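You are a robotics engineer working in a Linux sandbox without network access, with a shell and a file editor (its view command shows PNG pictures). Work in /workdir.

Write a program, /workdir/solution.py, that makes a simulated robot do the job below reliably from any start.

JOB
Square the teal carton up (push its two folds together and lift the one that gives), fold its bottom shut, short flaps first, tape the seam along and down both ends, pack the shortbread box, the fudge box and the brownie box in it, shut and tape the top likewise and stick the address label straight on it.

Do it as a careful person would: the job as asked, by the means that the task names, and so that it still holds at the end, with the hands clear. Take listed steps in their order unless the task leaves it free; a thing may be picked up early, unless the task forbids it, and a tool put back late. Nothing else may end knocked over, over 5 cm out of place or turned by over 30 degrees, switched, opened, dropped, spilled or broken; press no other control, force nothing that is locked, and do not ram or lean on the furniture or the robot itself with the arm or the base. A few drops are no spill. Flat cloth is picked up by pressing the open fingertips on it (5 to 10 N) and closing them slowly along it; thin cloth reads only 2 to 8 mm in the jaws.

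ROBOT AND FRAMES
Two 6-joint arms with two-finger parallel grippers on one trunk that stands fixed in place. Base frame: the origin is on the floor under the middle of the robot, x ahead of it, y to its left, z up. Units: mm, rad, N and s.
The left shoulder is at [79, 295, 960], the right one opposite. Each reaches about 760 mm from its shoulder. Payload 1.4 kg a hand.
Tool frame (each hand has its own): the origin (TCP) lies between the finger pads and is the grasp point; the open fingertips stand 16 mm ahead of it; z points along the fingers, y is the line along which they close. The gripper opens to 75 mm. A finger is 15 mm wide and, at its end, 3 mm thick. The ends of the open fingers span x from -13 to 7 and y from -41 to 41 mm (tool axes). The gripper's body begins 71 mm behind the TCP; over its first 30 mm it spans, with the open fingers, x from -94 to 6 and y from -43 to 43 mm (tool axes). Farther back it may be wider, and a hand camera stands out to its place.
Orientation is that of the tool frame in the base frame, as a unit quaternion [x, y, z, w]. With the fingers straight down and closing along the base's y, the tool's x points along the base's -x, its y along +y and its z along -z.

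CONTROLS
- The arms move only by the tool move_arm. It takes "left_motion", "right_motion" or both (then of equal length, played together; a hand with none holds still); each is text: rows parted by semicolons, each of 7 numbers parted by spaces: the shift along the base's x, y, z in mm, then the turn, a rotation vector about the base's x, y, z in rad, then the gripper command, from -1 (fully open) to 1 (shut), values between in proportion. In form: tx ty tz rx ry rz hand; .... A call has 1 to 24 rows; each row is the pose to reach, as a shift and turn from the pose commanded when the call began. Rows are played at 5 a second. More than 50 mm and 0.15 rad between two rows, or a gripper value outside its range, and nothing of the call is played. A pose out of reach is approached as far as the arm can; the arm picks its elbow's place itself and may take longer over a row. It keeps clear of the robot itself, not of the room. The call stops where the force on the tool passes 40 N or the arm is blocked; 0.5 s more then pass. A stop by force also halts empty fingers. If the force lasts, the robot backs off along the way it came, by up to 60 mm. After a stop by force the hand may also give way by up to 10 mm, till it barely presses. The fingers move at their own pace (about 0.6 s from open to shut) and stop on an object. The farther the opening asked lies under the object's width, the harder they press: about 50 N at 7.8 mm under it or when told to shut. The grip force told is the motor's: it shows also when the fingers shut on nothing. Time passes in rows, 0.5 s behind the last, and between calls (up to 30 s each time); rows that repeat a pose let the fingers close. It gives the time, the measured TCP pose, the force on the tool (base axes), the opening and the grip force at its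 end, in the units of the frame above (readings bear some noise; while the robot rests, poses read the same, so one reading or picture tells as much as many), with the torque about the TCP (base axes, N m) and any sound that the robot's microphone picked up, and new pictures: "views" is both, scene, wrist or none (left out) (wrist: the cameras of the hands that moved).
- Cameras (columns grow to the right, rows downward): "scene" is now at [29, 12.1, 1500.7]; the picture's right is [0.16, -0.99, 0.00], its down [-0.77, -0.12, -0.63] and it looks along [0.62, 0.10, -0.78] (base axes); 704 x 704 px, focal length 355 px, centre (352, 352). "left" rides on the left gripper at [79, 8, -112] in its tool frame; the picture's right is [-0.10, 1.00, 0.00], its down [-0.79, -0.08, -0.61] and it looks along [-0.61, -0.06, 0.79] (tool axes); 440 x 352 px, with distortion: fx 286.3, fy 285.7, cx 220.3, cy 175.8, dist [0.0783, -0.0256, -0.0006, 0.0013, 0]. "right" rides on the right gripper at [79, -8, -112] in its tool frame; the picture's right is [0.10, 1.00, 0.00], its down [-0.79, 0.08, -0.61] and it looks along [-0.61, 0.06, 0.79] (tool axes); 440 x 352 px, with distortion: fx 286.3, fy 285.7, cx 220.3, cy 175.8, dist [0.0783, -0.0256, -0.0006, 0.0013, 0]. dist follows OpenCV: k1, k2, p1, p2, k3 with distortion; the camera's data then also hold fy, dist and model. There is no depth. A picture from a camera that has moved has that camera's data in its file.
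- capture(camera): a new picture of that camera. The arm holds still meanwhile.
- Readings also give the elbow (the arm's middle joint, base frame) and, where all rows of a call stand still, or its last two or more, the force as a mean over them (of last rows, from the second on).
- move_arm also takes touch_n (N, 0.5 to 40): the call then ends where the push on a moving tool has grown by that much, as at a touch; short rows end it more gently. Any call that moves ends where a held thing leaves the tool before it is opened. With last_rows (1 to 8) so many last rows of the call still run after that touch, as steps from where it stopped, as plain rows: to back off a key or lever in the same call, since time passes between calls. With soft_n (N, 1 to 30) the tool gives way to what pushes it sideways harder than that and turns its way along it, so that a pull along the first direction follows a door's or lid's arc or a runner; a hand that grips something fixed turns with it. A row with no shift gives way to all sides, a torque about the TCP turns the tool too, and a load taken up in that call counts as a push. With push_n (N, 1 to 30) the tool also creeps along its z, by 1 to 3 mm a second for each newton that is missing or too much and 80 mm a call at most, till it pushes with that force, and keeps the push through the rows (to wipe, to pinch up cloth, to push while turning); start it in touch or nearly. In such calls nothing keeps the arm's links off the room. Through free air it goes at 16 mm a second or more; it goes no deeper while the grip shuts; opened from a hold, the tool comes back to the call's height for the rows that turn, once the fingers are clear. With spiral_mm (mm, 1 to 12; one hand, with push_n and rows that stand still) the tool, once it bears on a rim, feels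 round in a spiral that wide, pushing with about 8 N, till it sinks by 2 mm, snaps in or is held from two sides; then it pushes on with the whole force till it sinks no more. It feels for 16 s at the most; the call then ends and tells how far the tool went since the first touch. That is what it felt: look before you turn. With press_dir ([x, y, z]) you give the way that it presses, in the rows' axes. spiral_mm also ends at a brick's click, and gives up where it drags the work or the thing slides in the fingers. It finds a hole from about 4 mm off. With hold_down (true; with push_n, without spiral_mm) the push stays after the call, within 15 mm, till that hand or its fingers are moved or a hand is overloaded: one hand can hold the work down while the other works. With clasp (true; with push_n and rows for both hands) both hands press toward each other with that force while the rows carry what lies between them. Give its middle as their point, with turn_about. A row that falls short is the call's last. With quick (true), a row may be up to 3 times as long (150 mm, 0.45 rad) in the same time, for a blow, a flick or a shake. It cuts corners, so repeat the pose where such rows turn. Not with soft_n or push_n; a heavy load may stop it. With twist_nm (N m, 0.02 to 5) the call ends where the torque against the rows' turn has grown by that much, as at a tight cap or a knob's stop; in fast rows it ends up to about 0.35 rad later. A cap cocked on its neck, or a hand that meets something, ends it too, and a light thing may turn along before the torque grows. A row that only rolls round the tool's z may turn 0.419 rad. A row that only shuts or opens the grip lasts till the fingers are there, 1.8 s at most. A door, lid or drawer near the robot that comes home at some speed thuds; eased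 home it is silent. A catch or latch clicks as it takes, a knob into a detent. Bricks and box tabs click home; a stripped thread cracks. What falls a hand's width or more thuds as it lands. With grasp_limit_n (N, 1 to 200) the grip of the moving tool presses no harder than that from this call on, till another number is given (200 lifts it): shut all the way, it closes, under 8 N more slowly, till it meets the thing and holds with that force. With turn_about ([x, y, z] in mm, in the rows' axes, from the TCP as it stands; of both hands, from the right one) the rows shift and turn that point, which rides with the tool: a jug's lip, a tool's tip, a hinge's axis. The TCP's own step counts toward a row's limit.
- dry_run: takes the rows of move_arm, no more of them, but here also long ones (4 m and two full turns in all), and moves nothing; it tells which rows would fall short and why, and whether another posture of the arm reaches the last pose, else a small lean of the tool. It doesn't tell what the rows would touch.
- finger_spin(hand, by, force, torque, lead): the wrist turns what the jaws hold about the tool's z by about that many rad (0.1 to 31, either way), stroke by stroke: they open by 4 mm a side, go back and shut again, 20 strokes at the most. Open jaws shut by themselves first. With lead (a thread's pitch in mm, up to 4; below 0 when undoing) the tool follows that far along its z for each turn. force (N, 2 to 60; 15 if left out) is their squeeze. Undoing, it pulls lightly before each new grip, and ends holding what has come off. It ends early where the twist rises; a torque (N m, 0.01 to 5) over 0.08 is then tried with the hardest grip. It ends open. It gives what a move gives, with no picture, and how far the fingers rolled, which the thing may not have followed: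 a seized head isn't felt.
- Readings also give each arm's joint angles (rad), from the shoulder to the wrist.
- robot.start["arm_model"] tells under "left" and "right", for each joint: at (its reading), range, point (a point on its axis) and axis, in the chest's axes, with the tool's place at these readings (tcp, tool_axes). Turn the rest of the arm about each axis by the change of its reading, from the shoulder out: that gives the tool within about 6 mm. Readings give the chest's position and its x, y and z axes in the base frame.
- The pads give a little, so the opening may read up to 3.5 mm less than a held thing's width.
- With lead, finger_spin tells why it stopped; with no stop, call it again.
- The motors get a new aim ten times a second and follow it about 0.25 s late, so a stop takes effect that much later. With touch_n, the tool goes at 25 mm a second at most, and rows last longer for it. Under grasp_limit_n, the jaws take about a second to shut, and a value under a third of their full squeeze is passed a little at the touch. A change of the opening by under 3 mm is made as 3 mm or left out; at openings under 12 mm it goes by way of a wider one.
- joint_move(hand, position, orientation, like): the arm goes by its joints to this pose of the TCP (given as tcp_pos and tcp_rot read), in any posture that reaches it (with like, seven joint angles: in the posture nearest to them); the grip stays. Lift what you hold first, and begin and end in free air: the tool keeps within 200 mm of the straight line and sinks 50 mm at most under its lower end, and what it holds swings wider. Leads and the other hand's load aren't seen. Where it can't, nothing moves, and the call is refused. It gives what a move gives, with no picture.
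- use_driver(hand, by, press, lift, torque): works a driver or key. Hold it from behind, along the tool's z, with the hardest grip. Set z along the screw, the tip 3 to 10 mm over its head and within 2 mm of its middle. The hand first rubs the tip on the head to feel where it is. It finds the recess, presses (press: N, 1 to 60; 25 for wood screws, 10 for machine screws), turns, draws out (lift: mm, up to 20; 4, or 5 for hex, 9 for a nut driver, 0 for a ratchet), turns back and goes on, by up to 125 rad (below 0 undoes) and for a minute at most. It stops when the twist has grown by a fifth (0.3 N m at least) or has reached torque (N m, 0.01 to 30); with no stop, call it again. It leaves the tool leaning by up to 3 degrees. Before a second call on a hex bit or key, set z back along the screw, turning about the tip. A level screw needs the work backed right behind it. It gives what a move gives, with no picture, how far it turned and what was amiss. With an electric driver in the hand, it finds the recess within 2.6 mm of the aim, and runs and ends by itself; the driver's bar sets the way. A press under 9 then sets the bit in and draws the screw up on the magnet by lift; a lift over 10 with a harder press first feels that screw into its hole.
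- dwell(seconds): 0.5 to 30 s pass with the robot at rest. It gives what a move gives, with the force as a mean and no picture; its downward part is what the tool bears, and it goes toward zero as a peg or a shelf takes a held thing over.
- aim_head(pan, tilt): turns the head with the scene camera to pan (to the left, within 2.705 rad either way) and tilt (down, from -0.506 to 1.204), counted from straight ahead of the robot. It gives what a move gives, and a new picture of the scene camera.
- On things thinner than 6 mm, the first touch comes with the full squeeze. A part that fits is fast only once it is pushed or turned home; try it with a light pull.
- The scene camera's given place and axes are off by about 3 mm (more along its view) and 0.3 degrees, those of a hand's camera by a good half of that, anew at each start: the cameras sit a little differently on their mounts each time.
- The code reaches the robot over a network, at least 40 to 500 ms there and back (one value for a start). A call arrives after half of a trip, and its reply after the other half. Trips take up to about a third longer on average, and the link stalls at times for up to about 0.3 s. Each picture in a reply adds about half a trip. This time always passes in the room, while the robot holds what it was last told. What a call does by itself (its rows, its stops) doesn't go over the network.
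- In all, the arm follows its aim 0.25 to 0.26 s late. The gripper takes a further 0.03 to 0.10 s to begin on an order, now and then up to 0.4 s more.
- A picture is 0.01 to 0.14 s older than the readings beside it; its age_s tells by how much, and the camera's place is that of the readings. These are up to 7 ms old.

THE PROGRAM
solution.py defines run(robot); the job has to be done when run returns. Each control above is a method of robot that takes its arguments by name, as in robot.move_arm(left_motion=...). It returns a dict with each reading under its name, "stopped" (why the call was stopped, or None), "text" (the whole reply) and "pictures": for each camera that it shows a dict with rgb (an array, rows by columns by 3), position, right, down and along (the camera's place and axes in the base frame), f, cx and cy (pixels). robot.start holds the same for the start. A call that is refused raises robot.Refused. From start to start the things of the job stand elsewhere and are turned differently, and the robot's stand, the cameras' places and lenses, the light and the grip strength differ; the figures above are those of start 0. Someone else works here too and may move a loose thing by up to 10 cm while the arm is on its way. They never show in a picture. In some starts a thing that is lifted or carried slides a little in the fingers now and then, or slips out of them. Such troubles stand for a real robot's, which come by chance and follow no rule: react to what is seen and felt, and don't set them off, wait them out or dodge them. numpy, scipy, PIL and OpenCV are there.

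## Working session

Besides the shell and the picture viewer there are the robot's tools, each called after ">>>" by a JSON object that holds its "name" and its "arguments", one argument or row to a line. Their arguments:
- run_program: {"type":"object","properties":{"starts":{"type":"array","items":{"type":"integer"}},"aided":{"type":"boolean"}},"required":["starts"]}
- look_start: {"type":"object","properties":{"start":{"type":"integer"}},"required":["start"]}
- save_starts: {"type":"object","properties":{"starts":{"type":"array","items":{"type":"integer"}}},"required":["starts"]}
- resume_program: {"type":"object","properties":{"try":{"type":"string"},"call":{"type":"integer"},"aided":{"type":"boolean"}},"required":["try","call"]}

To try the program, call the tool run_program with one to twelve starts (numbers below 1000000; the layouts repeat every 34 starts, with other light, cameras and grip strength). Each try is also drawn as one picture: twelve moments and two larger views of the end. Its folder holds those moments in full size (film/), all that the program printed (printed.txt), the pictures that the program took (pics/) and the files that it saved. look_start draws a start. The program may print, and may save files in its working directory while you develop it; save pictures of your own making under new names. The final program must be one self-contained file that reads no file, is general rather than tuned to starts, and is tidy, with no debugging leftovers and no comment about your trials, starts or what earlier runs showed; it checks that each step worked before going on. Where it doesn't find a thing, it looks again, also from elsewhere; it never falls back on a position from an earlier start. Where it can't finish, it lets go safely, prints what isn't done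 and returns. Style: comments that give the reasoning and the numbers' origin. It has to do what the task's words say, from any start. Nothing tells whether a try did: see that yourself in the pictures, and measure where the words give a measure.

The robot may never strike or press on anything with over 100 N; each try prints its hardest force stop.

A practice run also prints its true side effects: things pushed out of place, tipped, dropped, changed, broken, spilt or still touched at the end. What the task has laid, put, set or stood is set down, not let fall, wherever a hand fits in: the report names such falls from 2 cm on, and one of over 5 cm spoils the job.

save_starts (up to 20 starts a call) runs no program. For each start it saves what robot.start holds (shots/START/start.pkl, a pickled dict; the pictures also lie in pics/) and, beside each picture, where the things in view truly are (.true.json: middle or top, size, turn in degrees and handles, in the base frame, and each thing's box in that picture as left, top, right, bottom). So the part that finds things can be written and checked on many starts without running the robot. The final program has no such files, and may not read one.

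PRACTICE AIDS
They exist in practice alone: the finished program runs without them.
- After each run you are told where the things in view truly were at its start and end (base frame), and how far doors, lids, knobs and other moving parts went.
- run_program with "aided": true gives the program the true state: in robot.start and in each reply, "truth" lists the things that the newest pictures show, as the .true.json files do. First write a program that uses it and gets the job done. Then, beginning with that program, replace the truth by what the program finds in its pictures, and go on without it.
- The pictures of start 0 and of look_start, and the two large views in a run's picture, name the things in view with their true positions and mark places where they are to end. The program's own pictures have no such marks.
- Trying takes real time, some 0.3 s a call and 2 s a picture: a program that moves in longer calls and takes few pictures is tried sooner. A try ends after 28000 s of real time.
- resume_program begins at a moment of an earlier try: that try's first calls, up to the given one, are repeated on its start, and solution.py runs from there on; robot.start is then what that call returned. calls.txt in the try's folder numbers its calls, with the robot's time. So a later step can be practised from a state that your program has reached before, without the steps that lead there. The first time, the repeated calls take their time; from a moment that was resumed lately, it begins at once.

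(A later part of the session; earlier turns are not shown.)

```bash
cd /workdir && cat v2/h_job.py
```

```text
# ----------------------------------------------------------------- the job

# At rest the hands are out to the sides, and the scene camera sees the whole table.
REST = {hand: Key(*forward(hand, vec(1.15 * SIDE[hand], -0.1, 1.7, 1.1, 0, 0))) for hand in HANDS}
UNKNOWN = Block((600, 0, TABLE + 45), np.eye(3), (800, 1600, 90))  # whatever may lie on the table


class Job:
    def __init__(self, robot):
        self.arms = Arms(robot)
        self.eyes = Eyes(self.arms)
        self.edge = self.c = self.station = self.gun_home = self.gun_work = None
        self.keep_clear = []  # where no box may lie
        self.places = {}  # x, y and yaw of what lies on the table
        self.packed = {}  # toward which end of the carton each box lies
        self.carried = {}  # for a hand that has lifted a box or the gun: its name and the grip's key

    # ---- moving about

    def things(self, *but):
        return [leaflets(self.edge)] + [b for name, place in self.places.items() if name not in but for b in solid(name, place)]

    def blocks(self, *but):
        return self.things(*but) + self.c.blocks()

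    def park(self, *hands, blocks=()):
        goals = {hand: REST[hand] for hand in hands or HANDS if norm(self.arms.goal[hand].p - REST[hand].p) > 1}
        if goals:
            travel(self.arms, self.blocks() + list(blocks), **goals)
        for hand in set(goals) & set(self.arms.stopped):
            self.arms.resume(hand)

    def reach(self, blocks=None, held=None, **goals):
        """Take hands to their keys, with the other one at rest."""
        for hand in set(HANDS) - set(goals):
            self.park(hand)
        travel(self.arms, blocks or self.blocks(), held, **goals)
        self.arms.settle(*goals)

    def put_back(self, hand):
        """What is in the jaws is set down where it was taken."""
        name, grip = self.carried[hand]
        held = gun_held() if name == 'tape gun' else box_held(box_at(name, *self.places[name]), grip)
        travel(self.arms, self.blocks(name), {hand: held}, **{hand: grip.but(70 * Z)})
        self.arms.move(10, **{hand: [grip.but(10 * Z), grip, grip.but(weight=0)]})
        free = grip.but(weight=0, width=min(75, self.arms.opening(hand) + 26))
        del self.carried[hand]
        self.arms.move(20, **{hand: [free] * 3 + [free.but(90 * Z)]})

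    def let_go(self):
        """What is still in the jaws is put back; empty hands relax, open and draw back by the first way that is free."""
        arms = self.arms
        for hand in HANDS:
            for _ in range(3):
                with suppress(Trouble):
                    if hand in self.carried:
                        arms.move(**{hand: [arms.goal[hand].but(width=0)] * 7})
                        if arms.opening(hand) < 15:
                            del self.carried[hand]
                        else:
                            self.put_back(hand)
            if hand in self.carried:
                raise Trouble('the %s could not be put back' % self.carried[hand][0])
            if norm(arms.goal[hand].p - REST[hand].p) > 1:
                key = Key(*arms.pose(hand), min(75, arms.opening(hand) + 25))
                with suppress(Trouble):
                    arms.move(12, **{hand: [key] * 3})
                for way in [part * unit(way) for part in (60, 30) for way in (Z / 2 - key.R[:, 2], Z, -key.R[:, 2], X + Z)]:
                    with suppress(Trouble):
                        arms.move(12, **{hand: key.but(way)})
                        break

    def attempt(self, step, *args, look=None, tries=4):
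        """A step that went wrong is begun anew, after a fresh look."""
        for left in range(tries)[::-1]:
            try:
                return step(*args)
            except Trouble as trouble:
                if not left:
                    raise
                print('trying again:', trouble)
            self.let_go()
            (look or self.see_carton)()

    def hold(self, hand, width, what):
        """Check that the jaws have shut on something so thick; the pads give by up to 3.5 mm."""
        if not max(width - 6, 1) < self.arms.opening(hand) < width + 3:
            raise Trouble('the %s is not in the jaws' % what)

    # ---- looking

    def look_at(self, x, y, height, distance, avoid=(), blocks=()):
        at, blocks = vec(x, y, TABLE + height), self.blocks() + [UNKNOWN, *blocks]
        hand, key = plan_look(at, distance, blocks, self.c.blocks() if self.c.turns and height < 100 else [], avoid)
        self.reach(blocks, **{hand: key})
        return self.eyes.look(hand)

    def locate(self, name):
        """The scene camera suggests where a thing lies, and a hand's camera confirms it; else that one searches the table.

        Glare may wash a thing out or fake one, so a doubtful sight counts only if one from elsewhere agrees.
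        """
        model, _, height, size, _, turn = LOOKS[name]
        last = [(self.places.pop(name), 0.5)] if name in self.places else []
        self.park(blocks=[UNKNOWN])
        guesses, sights = find(self.eyes.look(), name, self.edge)[:3] + last, []
        sweep = [(self.edge + x, y) for y in (150, -100, -350, -550) for x in (100, 280)]
        while len(sights) < 16 and (guesses or sweep):
            guesses = [g for g in guesses if sum(norm((place - g[0])[:2]) < 30 for place, *_ in sights) < (3 if g[1] > 0.4 else 1)]
            guesses.sort(key=lambda g: g[1])
            if guesses and (guesses[-1][1] > 0.35 or len(sweep) in (0, 8) and not sights):
                guess = guesses.pop()[0]
                earlier = [sight for sight in sights if norm((sight[0] - guess)[:2]) < 30]
                view = self.look_at(*guess[:2], height, 200 + 1.2 * size, [eye for *_, eye in earlier])
                place, share = fit(view, model, guess, 30, turn if name in BOXES else 0.3)
                share *= view.coverage(model(*place))
                if name == 'tape gun' and view.coverage(handle_parts(*place)) > 0.5:  # the round roll fits at any yaw
                    share = min(share, 0.3 + fit(view, handle_parts, place, 8, 0.05)[1])
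                agreeing = [(good, other) for other, good, _ in earlier if min(good, share) > 0.4 and norm((other - place)[:2]) < 8]
                if share > 0.7 or agreeing:
                    self.places[name] = max(agreeing + [(share, place)], key=lambda sight: sight[0])[1]
                    return
                sights.append((place if share > 0.4 else guess, share, view.eye))
                guesses += [(place, share)] * bool(share > 0.4)
            elif sweep:
                view = self.look_at(*sweep.pop(0), height, 330)
            else:
                break
            guesses += find(view, name, self.edge)[:1]
        place, share, _ = max(sights, key=lambda sight: sight[1], default=(None, 0, None))
        if share < 0.45:
            raise Trouble('the %s was not found' % name)
        self.places[name] = place

    def look_again(self, hand, name, span=20, turn=0.15):
        """From just before the grip, where the arm's errors are nearly those of the grip itself."""
        model, view = handle_parts if name == 'tape gun' else LOOKS[name][0], self.eyes.look(hand)
        place, share = fit(view, model, self.places[name], span, turn)
        # Glare may wash out most of a thing, but the rest would hardly fit just there by chance.
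        if share < (0.25 if norm((place - self.places[name])[:2]) < 12 else 0.45):
            raise Trouble('the %s has moved' % name)
        self.places[name] = place

    def watch(self, view):
        """Someone else may move a loose thing: one that shows better elsewhere is located anew, and a box put out of the way."""
        for name in [name for name in (*BOXES, 'tape gun') if name in self.places]:
            model, here = LOOKS[name][0], self.places[name]
            there, share = fit(view, model, here, 110, 0.5)
            if norm((there - here)[:2]) > 20 and share * view.coverage(model(*there)) > max(0.3, fit(view, model, here, 10, 0.1)[1] + 0.2):
                self.places[name] = there
                self.locate(name)
                if name in BOXES:
                    self.clear_away(name, self.keep_clear)
                else:
                    self.gun_to_work()
                self.park()
                return True
        return False

    def see_carton(self, *states):
        """Find the carton near where it should be, in the one of these states that fits best."""
        states = states or [self.c]
        self.park(blocks=[b for c in states for b in c.blocks()])
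        view = self.eyes.look()
        for span, turn in ((30, 0.2), (140, 0.7)):
            c, share = likeliest(view, states, span, turn)
            if share > 0.65:
                break
        if share < 0.5:
            self.c = states[0]
            raise Trouble('the carton does not look as it should')
        self.c = c
        return self.see_carton() if self.watch(view) else view

    def carton_unmoved(self):
        seen, share = fit_carton(self.eyes.look(), self.c, 12, 0.05)
        if share < 0.4 or norm(seen.middle - self.c.middle) > 10:
            raise Trouble('the carton has moved')

    def find_flat(self):
        travel(self.arms, [UNKNOWN], **REST)
        view = self.eyes.look()
        self.edge = table_edge(view)
        found = find(view, 'carton', self.edge)
        if not found or found[0][1] < 0.5:
            raise Trouble('the flat carton was not found')
        self.c = flat_at(*found[0][0])
        return view

    def calibrate(self, views, blocks, near):
        """The hands are read up to 6 degrees off; their cameras' views of the flat carton tell by how much."""
        for hand in HANDS:
            for key in calibration_keys(hand, self.c, blocks, near):
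                self.reach(blocks, **{hand: key})
                views.append(self.eyes.look(hand))
        self.park(blocks=blocks)
        self.carton_unmoved()
        self.c, shares = self.eyes.calibrate(views, self.c)
        views[1:] = [view for view, share in zip(views[1:], shares[1:]) if share > 0.3]
        if min(sum(view.camera == hand for view in views) for hand in HANDS) < 3:
            raise Trouble('the hands\' cameras disagree')

    def survey(self):
        self.arms.robot.aim_head(pan=-0.1, tilt=1.0)
        views = [self.find_flat()]
        self.calibrate(views, self.things() + [UNKNOWN], False)
        for place, _ in find(views[0], 'tray', self.edge)[:1]:
            self.places['tray'] = place
        for name in ('label', *BOXES, 'tape gun'):
            self.locate(name)
        self.calibrate(views, self.blocks(), True)
        self.see_carton()
        self.choose_station(-np.inf)
        self.gun_work = work_place(self.places['tape gun'], self.station, [leaflets(self.edge)] + disc((*self.station[:2], TABLE), 150, 400))
        self.choose_station(self.gun_work[1])

    def choose_station(self, gun_y):
        """The standing carton keeps off the leaflet, the label's feeder and the gun's nose.

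        Where that brings it nearer to the robot it also goes to the right, so that the gun passes the robot's body.
        """
        x = min(max(self.edge + 145, STATION[0]), self.edge + DEPTH - 144)
        feeder = solid('label', self.places['label'])[0]
        for y in np.linspace(STATION[1] - 2 * max(0, STATION[0] - x), -190, 9):  # the left hand reaches no farther
            if Carton(0, 0, best_yaw(x, y), 3, np.pi / 2).moved_to(vec(x, y)).gap(feeder) > 45:
                break
        y = max(y, gun_y + 300)
        self.station = vec(x, y, best_yaw(x, y))

    # ---- making room

    def slide(self, hand, keys, force):
        """Press on a thing and draw it along, till the joints' readings show that the hand has gone the whole way."""
        arms, down = self.arms, -force * Z
        arms.move(8, **{hand: [keys[0], keys[0].but(force=down)]})
        goal = arms.pose(hand)[0] + keys[-1].p - keys[0].p
        pull = 0.5 * force * unit(keys[-1].p - keys[0].p)  # card on the table rubs with about half of the load
        arms.move(8, **{hand: [key.but(force=down + pull) for key in keys[1:]]})
        for _ in range(4):
            miss = (goal - arms.pose(hand)[0]) * (1, 1, 0)
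            if norm(miss) < 6 or miss @ pull < 0:
                break
            pull = pull + 0.06 * miss + 0.6 * unit(miss)
            arms.move(8, **{hand: [keys[-1].but(force=down + pull)] * 2})
        key = keys[-1].but(-miss)
        arms.move(12, **{hand: [key.but(force=down), key, key.but(40 * Z)]})

    def flat_stages(self, to):
        start, end = [vec(*c.middle[:2], c.yaw) for c in (self.c, to)]
        return [flat_at(*place) for place in np.linspace(start, end, 5)]

    def slide_flat(self, to):
        stages = self.flat_stages(to)
        hand, keys, _ = plan_press([c.middle for c in stages], [c.yaw - self.c.yaw for c in stages], 75, self.things(), [(-1.2, 1.2)])
        self.reach(**{hand: keys[0].but(40 * Z)})
        self.carton_unmoved()
        self.slide(hand, keys, 7)
        self.see_carton(to)

    def draw_nearer(self, name):
        """A box beyond the jaws' reach is raked toward the robot."""
        hand, v, _ = plan_rake(box_at(name, *self.places[name]), self.things(name))
        self.reach(**{hand: rake_keys(box_at(name, *self.places[name]), *v)[0]})
        self.look_again(hand, name)
        self.arms.move(6, **{hand: rake_keys(box_at(name, *self.places[name]), *v)[1:]})
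        self.places[name] -= 40 * X
        self.locate(name)

    def grab(self, hand, name, grip_of):
        """Take a box with 15 N, which doesn't dent it, and lift it just clear of the others."""
        self.reach(**{hand: grip_of(box_at(name, *self.places[name])).but(50 * Z)})
        self.look_again(hand, name)
        grip = grip_of(box_at(name, *self.places[name]))
        self.arms.move(10, **{hand: [grip.but(40 * Z), grip]})
        self.arms.move(options=dict(grasp_limit_n=15), **{hand: [grip.but(width=0)] * 7})
        self.hold(hand, BOXES[name][1], name)
        self.carried[hand] = [name, grip.but(width=0, weight=1.0)]
        self.arms.move(12, **{hand: grip.but(40 * Z, width=0, weight=1.0)})
        self.hold(hand, BOXES[name][1], name)

    def relay(self, name, keep_clear):
        """Put a box out of the way, if possible where the right hand can take it for packing."""
        blocks, corner = self.blocks(name), (self.edge, self.places['tape gun'][1] - 40)
        plan = plan_relay(box_at(name, *self.places[name]), name, blocks, corner, keep_clear)
        if not plan:
            return self.draw_nearer(name)
        _, hand, way, v, spot = plan
        self.grab(hand, name, lambda box: pick_key(box, way, *v))
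        put = box_key(spot, way, *v[:2]).but(weight=1.0)
        travel(self.arms, blocks, {hand: box_held(spot, put)}, **{hand: put.but(45 * Z)})
        self.arms.move(8, **{hand: [put, put.but(weight=0, force=-Z)]})
        self.hold(hand, BOXES[name][1], name)
< truncated lines 295-511 >
..., wall)
        self.attempt(lambda: (self.centre(2), self.fold_short()))
        self.attempt(self.centre)
        self.bend_long()

    def bend_long(self):
        """The long flaps have to lean in so far that the open jaws can straddle both."""
        for wall in long_walls(self.c)[::-1]:
            if self.c.flaps[upper_end(self.c), wall] < rad(36):
                self.attempt(self.bend, wall)

    # ---- taping

    def grip_gun(self, key):
        self.arms.move(15, right=[key.but(up * Z, width=48, weight=0) for up in (50, 0)])
        self.arms.jaws('right', 0, grasp_limit_n=200)
        self.hold('right', HANDLE.size[1], 'tape gun')
        if self.gun_home is None:
            self.gun_home = self.places['tape gun']

    def pivot_gun(self, to):
        self.reach(right=plan_pivot(self.places['tape gun'], to, self.blocks('tape gun'))[0][0].but(70 * Z, width=48))
        before = self.places['tape gun']
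        self.look_again('right', 'tape gun')
        # The handle's ends hardly show from here, so only what is seen across it counts.
        along = heading(before[2])
        self.places['tape gun'] -= ((self.places['tape gun'] - before) @ along) * along
        keys = plan_pivot(self.places['tape gun'], to, self.blocks('tape gun'))[0]
        self.grip_gun(keys[0])
        self.arms.move(20, right=keys)
        self.arms.jaws('right', 48)
        self.arms.move(right=keys[-1].but(80 * Z, width=48))
        self.places['tape gun'] = to

    def move_gun(self, to):
        for name in BOXES:
            if name in self.places and self.meets(name, self.gun_room(to)):
                self.clear_away(name, self.keep_clear + self.gun_room(to))
        self.attempt(self.pivot_gun, to, look=lambda: self.locate('tape gun'))

    def gun_to_work(self):
        if self.gun_work is not None and norm((self.places['tape gun'] - self.gun_work) / (25, 25, 0.2)) > 1:
            self.move_gun(self.gun_work)

    def take_gun(self):
        self.gun_to_work()
        self.reach(right=gun_key(*gun_at(*self.places['tape gun'])).but(80 * Z, width=48, weight=0))
        self.look_again('right', 'tape gun')
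        key = gun_key(*gun_at(*self.places['tape gun']))
        self.grip_gun(key)
        self.carried['right'] = ['tape gun', key]
        self.arms.move(18, right=[key.but(weight=2.5)] + [key.but(up * Z) for up in (10, 20, 100)])
        travel(self.arms, self.blocks('tape gun'), {'right': gun_held()}, right=tape_key(self.c, vec(-WALL - 50, 0, -LEG), rad(80)))
        self.hold('right', HANDLE.size[1], 'tape gun')

    def shut_long(self):
        """The left hand's two fingertips straddle both long flaps, press them down and keep them there."""
        arms, things = self.arms, self.things('tape gun')
        travel(arms, self.blocks('tape gun'), left=plan_seam(self.c, things)[0].but(40 * Z, force=ZERO))
        arms.settle('left')
        seen, share = fit_carton(self.eyes.look('left'), self.c, 15, 0.05)
        if share > 0.6:
            self.c = seen
        if np.ptp(long_edges(self.c)) > 66:
            raise Trouble('the long flaps stand too far apart')
        keys = plan_seam(self.c, things)
        arms.move(10, left=keys[0].but(28 * Z, force=ZERO))
        arms.settle('left')
        arms.move(10, left=keys[0].but(force=ZERO))
        arms.move(8, left=keys)
        view, sunk = self.eyes.look(), keys[-1].p[2] - arms.pose('left')[0][2]
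        seen, share = fit_carton(view, folded(self.c, WALLS, np.pi / 2), 25, 0.1)
        if share < 0.45 or abs(sunk - 5) > 12 or stands_up(view, seen) > 0.6:
            raise Trouble('the long flaps are not shut')
        self.c = seen

    def run_tape(self):
        """Up the right end, along the seam and down the left end; the roller's touches tell where the faces are.

        Tells whether the tape was heard to unroll on all three, and the roller kept to its way.
        """
        arms, c, things = self.arms, self.c, self.things('tape gun')
        roller, first, press = Roller(arms, c), rad(85), -5 * Z
        for push in (3.5, 4.5, 5.5):
            for gap in (15, 6):
                roller.go(-WALL - gap, -LEG, first, free='xz')
            roller.go(-WALL, -LEG, first, push * X, 'z')
            start = roller.place()[0]
            roller.go(start, -25, first, push * X, 'z')
            roller.go(start, -2, first, push * X)
            if roller.has_heard('rip'):
                break
            roller.go(-WALL - 15, -2, first)
        else:
            raise Trouble('the tape does not stick')
        # It is lifted round the corner, since pressing on that would push the carton away.
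        roller.go(start - 1, -2, first)
        for x, z, force in ((0, 18, ZERO), (16, 18, ZERO), (16, ROLLER, press / 2), (16, ROLLER, press)):
            roller.go(start + x, z, first + x / 460, force, 'x')
        for x, pitch in ((-75, 95), (-45, 105)):
            roller.go(x, ROLLER, rad(pitch), press, 'x')
        # The tape holds the flaps now; the left hand makes way, and steadies the carton against the tape's pull.
        off = arms.goal['left'].but(force=ZERO)
        roller.insist(8, left=[off, off.but(30 * Z)])
        steady = plan_steady(c, things)[0]
        off = steady.but(force=ZERO)
        travel(arms, things + c.blocks(), left=off.but(25 * Z))
        roller.insist(6, left=[off, steady])
        end, roller.skew = start + 2 * WALL, gun_skew(c)
        for x, pitch in ((0, rad(118)), (40, rad(132)), (75, LAST_PITCH)):
            roller.go(x, ROLLER, pitch, press, 'x')
        top = roller.place()[2] - ROLLER
        roller.go(end - 24, ROLLER, LAST_PITCH, press)
        good = roller.has_heard('rip') and abs(top) < 10 and abs(roller.place()[1]) < 12
        for x, z, free in ((-22, 15, 'x'), (4, 15, 'xz'), (4, -10, 'xz')):
            roller.go(end + x, top + z, LAST_PITCH, free=free)
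        for z in (-10, -18, -26):
            roller.go(end, top + z, LAST_PITCH, -2.5 * X, 'z')
            wall = roller.place()[0]
            roller.go(wall, top + z, LAST_PITCH, -4 * X, 'z')
            if roller.place()[2] < top - 2:
                break
            roller.go(end + 4, top + z, LAST_PITCH)  # it has climbed onto the lid
        end = wall
        for z in (-30, 2 - LEG):
            roller.go(end, top + z, LAST_PITCH, -4 * X)
        good = good and roller.has_heard('rip') and not roller.has_heard('snap') and roller.place()[2] < top + 15 - LEG
        # Tipping the gun back brings its blade onto the tape.
        for pitch in rad([138, 130, 122, 114, 106]):
            roller.go(end, top + 2 - LEG, pitch, -4 * X)
            if roller.has_heard('snap'):
                break
        # The gun goes back over the carton, as far as the arm reaches, before the left hand lets go.
        back = next((x for x in range(-200, 0, 40) if solve('right', [tape_key(c, vec(x, 0, 70), rad(80))])[2][0] > 0.1), 0)
        with suppress(Trouble):
            roller.go(end + 10, -LEG, pitch + rad(8))
            roller.go(WALL + 40, -LEG, pitch + rad(8))
            roller.go(WALL + 40, 60, rad(110), step=15)
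            roller.go(back, 70, rad(80), step=25)
            roller.insist(35, left=[off, off.but(30 * Z)])
            self.park('left')
        self.let_go()
        return good

    def tape(self):
        """A strip that doesn't both feel and look right gets a second one over it."""
        def look():
            self.see_carton(self.c, *[folded(self.c, long_walls(self.c), rad(angle)) for angle in (48, 90)])
            self.locate('tape gun')

        def strip():
            self.bend_long()
            self.take_gun()
            self.shut_long()
            return self.run_tape(), taped(self.see_carton(), self.c)
        if not all(self.attempt(strip, look=look)) and not any(self.attempt(strip, look=look)):
            raise Trouble('the tape does not lie well')

    def put_gun_back(self):
        self.gun_work = None
        self.move_gun(self.gun_home)

    # ---- turning over and packing

    def see_tumbled(self, *states):
        """Lying and standing, the carton has nearly the same outline; a second view from elsewhere tells them apart."""
        self.park(blocks=[b for c in states for b in c.blocks()])
        view = self.eyes.look()
        for span, turn in ((90, 0.5), (190, 0.9)):
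            fits = sorted([fit_carton(view, c, span, turn) for c in states], key=lambda fitted: -fitted[1])[:3]
            if fits[0][1] > 0.6:
                break
        side = self.look_at(*fits[0][0].middle[:2], 110, 380, [view.eye], [b for c, _ in fits for b in c.blocks()])
        self.c = max(fits, key=lambda fitted: fitted[1] + fit_carton(side, fitted[0], 12, 0.05)[1])[0]
        self.see_carton()

    def lay_down(self, to):
        arms, keys = self.arms, plan_lay_down(self.c, to, self.things())[0]
        self.reach(**{hand: k[0] for hand, k in keys.items()})
        self.carton_unmoved()
        arms.move(8, **{hand: k[1:3] for hand, k in keys.items()})
        self.c = to
        arms.move(4, **{hand: k[3] for hand, k in keys.items()})
        arms.wait(1.5)
        if norm(arms.pose('left')[0] - arms.pose('right')[0]) < LONG - 20:
            raise Trouble('the carton slipped from between the hands')
        arms.move(4, **{hand: k[4] for hand, k in keys.items()})
        arms.move(8, **{hand: k[5:] for hand, k in keys.items()})

    def quarter_turn(self):
        c, (_, _, yaw) = self.c, self.station
        # It is laid a little to the left and turned, so that a hand gets at its upper flap, but clear of the label's feeder.
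        for aside in (30, 20, 10, 0, -10):
            lying = c.but(turns=2, yaw=yaw - rad(16)).moved_to(self.station + (5, aside, 0))
            if lying.gap(solid('label', self.places['label'])[0]) > 30:
                break
        upright = c.but(turns=3, yaw=yaw).moved_to(self.station)
        if c.turns == 2:
            hand, keys, margin, _ = plan_upright(c, upright, self.things())
            if margin.min() > 5 or norm(c.middle - lying.middle) < 25:
                return self.stand_upright(upright, hand, keys)
        return c.turns == 3 or self.lay_down(lying)

    def stand_upright(self, to, hand, keys):
        self.grip_flap(hand, keys)
        self.arms.move(15, **{hand: keys[3:10]})
        self.c = to
        self.hold(hand, CARD, 'flap')
        self.arms.move(6, **{hand: keys[10]})
        self.arms.move(15, **{hand: keys[11:12] * 2 + keys[12:]})

    def turn_over(self):
        def look():
            self.see_tumbled(*[self.c.but(turns=turns).moved_to(self.c.middle) for turns in range(max(1, self.c.turns - 1), 4)])
        for _ in range(6):
            self.attempt(self.quarter_turn, look=look)
            look()
            if self.c.turns == 3:
                return
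        raise Trouble('the carton did not turn over')

    def pack_box(self, name):
        arms, c = self.arms, self.c
        ends = [-self.packed['fudge box']] if name == 'brownie box' else [1, -1]
        for _ in range(4):
            box = box_at(name, *self.places[name])
            (take, end), v, margin = plan_pack(c, box, name, ends, self.things(name))
            if margin.min() > 5:
                break
            self.relay(name, disc(c.middle, 150, 400))
        self.grab('right', name, lambda box: pack_grip(box, name, take, *v))
        keys = [k.but(weight=1.0) for k in pack_keys(c, name, end, *v)]
        travel(arms, self.blocks(name), {'right': box_held(box, pack_grip(box, name, take, *v))}, right=keys[0])
        arms.settle('right')
        self.hold('right', box.size[1], name)
        arms.move(10, right=keys[1:])
        if arms.pose('right')[0][2] > keys[-1].p[2] + 12:
            arms.move(10, right=keys[-2::-1])
            raise Trouble('the %s did not go down in the carton' % name)
        keys = [k.but(weight=0, width=box.size[1] + 7) for k in keys[::-1]]
        self.carried.clear()
        arms.move(12, right=keys[:1] * 4 + keys[1:])
        del self.places[name]
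        self.packed[name] = end
        self.see_carton()

    def pack(self):
        self.attempt(self.centre)
        for name in BOXES:
            self.attempt(self.pack_box, name, look=lambda: (self.see_carton(), self.locate(name)))

    # ---- labelling

    def take_label(self):
        self.locate('label')
        label = label_at(*self.places['label'])
        side, dip, _ = plan_label(label, self.c, self.things('label') + solid('label', self.places['label'])[:1])
        key = pinch_key(label, side, dip)
        self.reach(left=key.but(-40 * key.R[:, 2]))
        self.arms.move(8, left=key)
        self.arms.jaws('left', 0, grasp_limit_n=200)
        self.arms.move(6, left=peel_keys(label, key))
        return side

    def lay_label(self):
        side = self.take_label()
        keys = lay_keys(self.c, side, LAYING)
        self.reach(held={'left': vec([[0, 0, z, 25] for z in (25, 60)])}, left=keys[0])
        self.arms.move(5, left=keys[1:])
        keys = [k.but(width=10) for k in lay_keys(self.c, side, ((78, 8), (100, 10), (120, 50)))]
        self.arms.move(5, left=keys[:1] * 3 + keys[1:])
        return self.see_label()

    def see_label(self):
        """Where the label lies on the lid."""
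        view, aim = self.see_carton(), label_place(self.c)

        def label(x, y, yaw):
            return Block((x, y, aim.middle[2]), spin(2, yaw), aim.size)
        for _ in range(2):
            place, share = fit(view, lambda *v: [(label(*v), 'white', '')], vec(*aim.middle[:2], self.c.yaw), 40, 0.5)
            if share > 0.65:  # the shiny tape alone fits up to a half
                return label(*place)
            view = self.look_at(*aim.middle[:2], aim.middle[2] - TABLE, 260, [view.eye])
        raise Trouble('the label is not on the carton')

    def stick_label(self):
        label = self.attempt(self.lay_label)
        points = [label.at(x, 0, 0) for x in (30, 0, -30)]
        hand, keys, _ = plan_press(points, [0] * 3, 26, self.things(), [(self.c.yaw - 0.3, self.c.yaw + 0.3)], ['left'])
        self.reach(**{hand: keys[0].but(30 * Z)})
        for key in keys:
            self.arms.move(8, **{hand: [key.but(15 * Z), key, key.but(force=-6 * Z), key.but(force=-6 * Z), key, key.but(15 * Z)]})
        askew = abs(np.degrees(azimuth(self.see_label().R[:, 0]) - self.c.yaw))
        self.park()
        if askew > 8:
            raise Trouble('the label sticks askew by %d degrees' % askew)

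    def steps(self):
        return [('look the table over', lambda: self.attempt(self.survey, look=self.find_flat, tries=3)), ('make room', self.make_room), ('square the carton up', self.square),
                ('fold the bottom', self.fold), ('tape the bottom', self.tape), ('turn the carton over', self.turn_over),
                ('pack the boxes', self.pack), ('fold the top', self.fold), ('tape the top', self.tape),
                ('put the tape gun back', self.put_gun_back), ('stick the label on', self.stick_label)]
```

```bash
cd /workdir && sed -n 290,515p v2/h_job.py
```

```text
        self.grab(hand, name, lambda box: pick_key(box, way, *v))
        put = box_key(spot, way, *v[:2]).but(weight=1.0)
        travel(self.arms, blocks, {hand: box_held(spot, put)}, **{hand: put.but(45 * Z)})
        self.arms.move(8, **{hand: [put, put.but(weight=0, force=-Z)]})
        self.hold(hand, BOXES[name][1], name)
        free = put.but(weight=0, width=75)
        self.carried.clear()
        self.arms.move(15, **{hand: [free] * 4 + [free.but(45 * Z)]})
        self.places[name] = vec(*spot.middle[:2], azimuth(spot.R[:, 0]))
        return self.look_again(hand, name, 35, 0.4)

    def meets(self, name, blocks):
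        box = box_at(name, *self.places[name])
        outline = vec([box.at(x, y, 0) for x in np.linspace(-0.5, 0.5, 4) * box.size[0] for y in (-26, 26)]) * (1, 1, 0) + TABLE * Z
        return any(b.distance(outline).min() < 4 for b in blocks)

    def clear_away(self, name, blocks):
        for _ in range(5):
            self.attempt(lambda: self.meets(name, blocks) and self.relay(name, blocks), look=lambda: self.locate(name))

    def gun_room(self, to):
        """What the gun sweeps on its way there."""
        return [b for place in np.linspace(self.places['tape gun'], to, 4) for b in solid('tape gun', place)]

    def make_room(self):
        """The gun makes way, the flat carton is laid where both hands get at it, and no box stays where that is going to move."""
        x, y, _ = self.station
        flat = flat_at(min(x, 475, self.edge + DEPTH - 142), max(self.gun_work[1] + 290, y - 75, -235), -np.pi / 2)
        # The hands need room to the left of the flat carton and in front of it; behind the standing one they don't reach.
        zones = (flat.middle, (270, 425, 200)), (flat.middle - 150 * X, (130, 220, 200)), ((x + 150, y, TABLE), (300, 320, 200))
        self.keep_clear = disc((x, y, TABLE), 165, 200) + self.gun_room(self.gun_work) + [Block(middle, np.eye(3), size) for middle, size in zones]
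        self.gun_to_work()
        slides = 0
        for _ in range(12):
            # Pressed by two fingertips, the carton follows only roughly; after two tries, less will do.
            laid = norm(self.c.middle - flat.middle) < 16 + 7 * slides and abs(self.c.yaw - flat.yaw) < rad(7 + 3 * slides)
            swept = [] if laid else [Block(c.middle, c.R, (362, 255, 200)) for c in self.flat_stages(flat)[1:]]
            in_way = [name for name in BOXES if self.meets(name, swept or self.keep_clear)]
            if in_way:
                self.clear_away(in_way[0], swept + self.keep_clear)
                self.see_carton()
            elif swept:
                self.attempt(self.slide_flat, flat)
                slides += 1
            else:
                return
        raise Trouble('there is no room for the carton')

    # ---- squaring up

    def pry_flap(self):
        """Under the edge of the upper bottom flap there is a gap of 5 mm: the lower finger feels for it and hooks in."""
        arms, c = self.arms, with_flap(self.c, 0)
        keys, lift, _ = plan_pry(c, self.things())
        self.reach(**{hand: k[0] for hand, k in keys.items()})
        self.carton_unmoved()
        R, ahead, edge = keys['right'][0].R, c.R[:, 1], flap_edge(c, 0)

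        def low(p, force=ZERO, width=PRY_WIDTH):
            return lower_finger(p, R, width, force)

        def tip():
            return arms.pose('right')[0] - low(ZERO).p
        hold, top = keys['left'][1], edge + 12 * ahead + CARD * Z
        arms.move(20, left=hold.but(10 * Z, force=ZERO), right=low(top + 12 * Z))
        arms.move(6, left=hold, right=[low(top), low(top - 3 * Z, -1.5 * Z)])
        # Where the finger meets the flap's face gives the height; where it then meets its edge, the distance.
        up = min((tip() - top)[2], 4)
        start = (edge - 12 * ahead) * (1, 1, 0) + (TABLE + CARD + up) * Z
        arms.move(10, right=[low(tip() + 8 * Z), low(start + 16 * Z), low(start)])
        arms.move(5, right=low(start + 20 * ahead - (tip() - start)[2] * Z))
        hooked = tip()
        arms.move(5, right=[low(hooked, 2 * ahead), low(hooked + 3 * Z, 2.5 * ahead + Z)])
        # The pad clings to the edge. Wedging it deeper would shove the carton, so it lifts till the flap takes a set.
        way = unit(Z + 0.5 * ahead)
        for _ in range(12):
            angle = np.arcsin(np.clip(((tip() - hooked)[2] - 5) / FLAP, 0, 1))
            if angle > rad(31):
                break
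            arms.move(right=[low(tip() + 4 * way, np.clip(arms.push('right') @ way + 1, 2.5, 8) * way)] * 2)
        arms.wait(4)
        shift = np.clip((tip() - flap_edge(c, angle)) @ ahead - 5, -8, 20) * ahead + (up - 2) * Z
        inside = [low(shift + flap_edge(c, rad(10)) + depth * R[:, 2]) for depth in (4, 17)]
        shutting = [low(shift + flap_edge(c, rad(20)) + 18 * R[:, 2], 2 * way, width) for width in (PRY_WIDTH, 18, 4)]
        bend, further, loose, away = [k.but(shift) for k in keys['right'][3:]]
        arms.move(6, right=inside)
        arms.move(6, dict(grasp_limit_n=45), right=shutting + [bend] * 4)
        self.hold('right', CARD + 4, 'flap')
        # Held bent for some seconds, the flap stays up by itself.
        arms.move(10, right=further)
        arms.wait(6)
        off = hold.but(force=ZERO)
        arms.move(12, right=[loose.but(width=0)] * 2 + [loose] * 2 + [away])
        arms.move(12, left=[off, off.but(40 * Z)])
        self.see_carton(with_flap(c, RAISED), with_flap(c, RAISED / 2))
        if -self.c.flaps[BOTTOM, 'back'] < ENOUGH:
            raise Trouble('the flap did not stay up')

    def swing(self):
        """The left hand pushes its fold toward the other one, which the right hand lifts by the flap next to it."""
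        arms = self.arms
        if self.c.shear < rad(15) and -self.c.flaps[BOTTOM, 'back'] < ENOUGH:
            self.pry_flap()
        c = self.c
        swing, side, _ = plan_swing(c, self.things())
        keys, entry, (dip, skew) = swing_keys(c, swing, side), entry_keys(c, *swing[3:5], side), swing[3:5]
        first = keys['left'][0].but(force=ZERO)
        self.reach(left=first.but(40 * Z), right=entry[0])
        self.carton_unmoved()
        arms.move(8, left=[first.but(10 * Z), first, first.but(force=-6 * Z * (c.shear < rad(15)))])
        arms.move(10, dict(grasp_limit_n=45), right=entry[1:] + entry[-1:] * 4)
        self.hold('right', CARD + 2, 'flap')
        arms.move(10, **keys)
        self.hold('right', CARD, 'flap')
        # The folds spring back, so they are bent well past square and held there.
        self.c = c = swing_stages(with_flap(c, 0), swing)[-1]
        keys, off = overbend_keys(c, dip, skew, side), arms.goal['left'].but(force=ZERO)
        arms.move(10, left=off, right=keys[0])
        arms.move(left=[off.but(10 * Z - 45 * off.R[:, 2]), off.but(60 * Z - 130 * off.R[:, 2])])
        self.park('left')
        arms.move(10, right=keys[1:])
        arms.wait(8)
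        self.c = c = c.but(shear=np.pi / 2)
        key = flap_key(c, dip, skew, side)
        arms.move(10, right=key)
        self.hold('right', CARD, 'flap')
        self.stand(key, dip, skew, side)

    def square(self):
        def look():
            """A carton that has left the jaws may lie more or less open, or stand already."""
            lying = self.c.but(turns=0, yaw=-np.pi / 2 if self.c.turns else self.c.yaw, flaps=None)
            states = [with_flap(lying.but(shear=rad(shear)), RAISED) for shear in (2, 25, 45, 65, 85)] + [lying.but(shear=rad(2))]
            self.see_tumbled(*[c.moved_to(self.c.middle) for c in states + [lying.but(turns=1, shear=rad(85), yaw=self.station[2])]])
        self.attempt(lambda: self.c.turns or self.swing(), look=look, tries=5)

    def stand(self, key, dip, skew, side):
        arms, (x, y, yaw) = self.arms, self.station
        to = self.c.but(turns=1, yaw=yaw + np.pi).moved_to(vec(x, y))
        keys = stand_keys(self.c, key, to, dip, skew, side)[0]
        arms.move(25, right=keys[:-1])
        arms.move(8, right=keys[-1])
        key = keys[-1].but(force=ZERO, width=50)
        arms.move(15, right=[key.but(width=0), key.but(width=30), key, key.but(-90 * key.R[:, 2])])
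        # Half a turn later the carton looks the same, but the flap that was held is now that of the near wall.
        c = folded(to.but(yaw=yaw), ['front'], -0.55 * dip)
        self.see_carton(*[c.but(shear=rad(shear)).moved_to(to.middle) for shear in (88, 78)])

    # ---- folding

    def grip_flap(self, hand, keys):
        self.reach(**{hand: keys[0]})
        self.carton_unmoved()
        self.arms.move(15, dict(grasp_limit_n=45), **{hand: keys[1:2] + keys[2:3] * 5})
        self.hold(hand, CARD, 'flap')

    def centre(self, slack=1):
        """The standing carton is drawn to the station by a flap."""
        to = self.c.but(yaw=self.station[2]).moved_to(self.station)
        for _ in range(3):
            if norm(self.c.middle - to.middle) < 18 * slack and abs(self.c.yaw - to.yaw) < rad(4) * slack:
                return
            hand, keys, *_ = plan_drag(self.c, to, self.things())
            self.grip_flap(hand, keys)
            self.arms.move(12, **{hand: keys[3:9]})
            self.arms.move(15, **{hand: [keys[9]] * 2 + keys[10:]})
            self.c = to.but(flaps=self.c.flaps)
            self.see_carton()

    def bend(self, wall):
        """A flap keeps 0.58 of the angle at which it was held for some seconds."""
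        arms, c = self.arms, self.c
        hand, side, _, v = plan_bend(c, wall, self.things())
        keys = bend_keys(c, wall, v, side)
        self.grip_flap(hand, keys)
        for key, angle in zip(keys[3:8], np.linspace(c.flaps[upper_end(c), wall], v[2], 6)[1:]):
            with suppress(Short):  # the wrist may be kept a little way off the robot's plate
                arms.move(12, **{hand: key})
            caught = norm(arms.pose(hand)[0] - key.p) > 18
            if caught:
                angle -= rad(12)
                break
        arms.wait(4 if wall in HANDS else 9)
        self.c = folded(c, [wall], max(0.58 * angle, c.flaps[upper_end(c), wall]))
        self.hold(hand, CARD, 'flap')
        rest, loose, away = bend_keys(c, wall, (*v[:2], self.c.flaps[upper_end(c), wall] / 0.58), side)[8:]
        arms.move(15, **{hand: [rest, loose, loose, away]})
        if caught:
            raise Trouble('a flap could not be bent')
        self.see_carton()

    def fold_short(self):
        """Both short flaps are pushed far into the carton, so that they come to rest level."""
        arms, c = self.arms, self.c
        v = plan_short(c, self.things())[0]
        self.reach(**{hand: short_key(c, hand, 0, 0, v) for hand in HANDS})
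        self.carton_unmoved()
        push, aim, lever = np.full(2, SHORT_NM * 1000 / LEVER), np.full(2, rad(42)), np.full(2, LEVER)
        arms.move(10, **{hand: [short_key(c, hand, rad(24), 0, v), short_key(c, hand, aim[0], 0.8 * push[0], v)] for hand in HANDS})
        passed = [np.zeros(2)] * 4
        for turn in range(20):
            angle, reach = np.transpose([short_state(c, hand, arms.pose(hand)[0]) for hand in HANDS])
            passed.append(angle.copy())
            if ((angle > OVERBENT - rad(5)) | (angle < passed[-5] + rad(2))).all():  # the boxes may stop a flap a little sooner
                break
            if angle.mean() < rad(60):  # so far the pushes are mostly level, and any difference would slide the carton
                angle[:] = angle.mean()
            push = np.clip(push + 4 * (aim - angle) * (turn > 0), 2, np.where(angle > rad(125), 6, 9))
            aim, lever = np.minimum(angle + rad(13), OVERBENT), np.clip(lever + (LEVER - reach) / 2, 42, 75)
            arms.move(10, **{hand: short_key(c, hand, aim[i], push[i], v, lever[i]) for i, hand in enumerate(HANDS)})
        arms.wait(8)
        keys = {hand: [short_key(c, hand, rad(a), 0, v) for a in (125, 100, 70)] for hand in HANDS}
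        arms.move(20, **{hand: k + [k[-1].but(70 * Z)] for hand, k in keys.items()})
        if angle.min() < rad(110):
            raise Trouble('a short flap did not go down')
        self.c = folded(c, HANDS, np.pi / 2).but(shear=np.pi / 2).moved_to(c.middle)
        self.see_carton()

    def fold(self):
        self.attempt(self.centre)
        for wall in HANDS:
            self.attempt(self.bend, wall)
        self.attempt(lambda: (self.centre(2), self.fold_short()))
        self.attempt(self.centre)
        self.bend_long()
```

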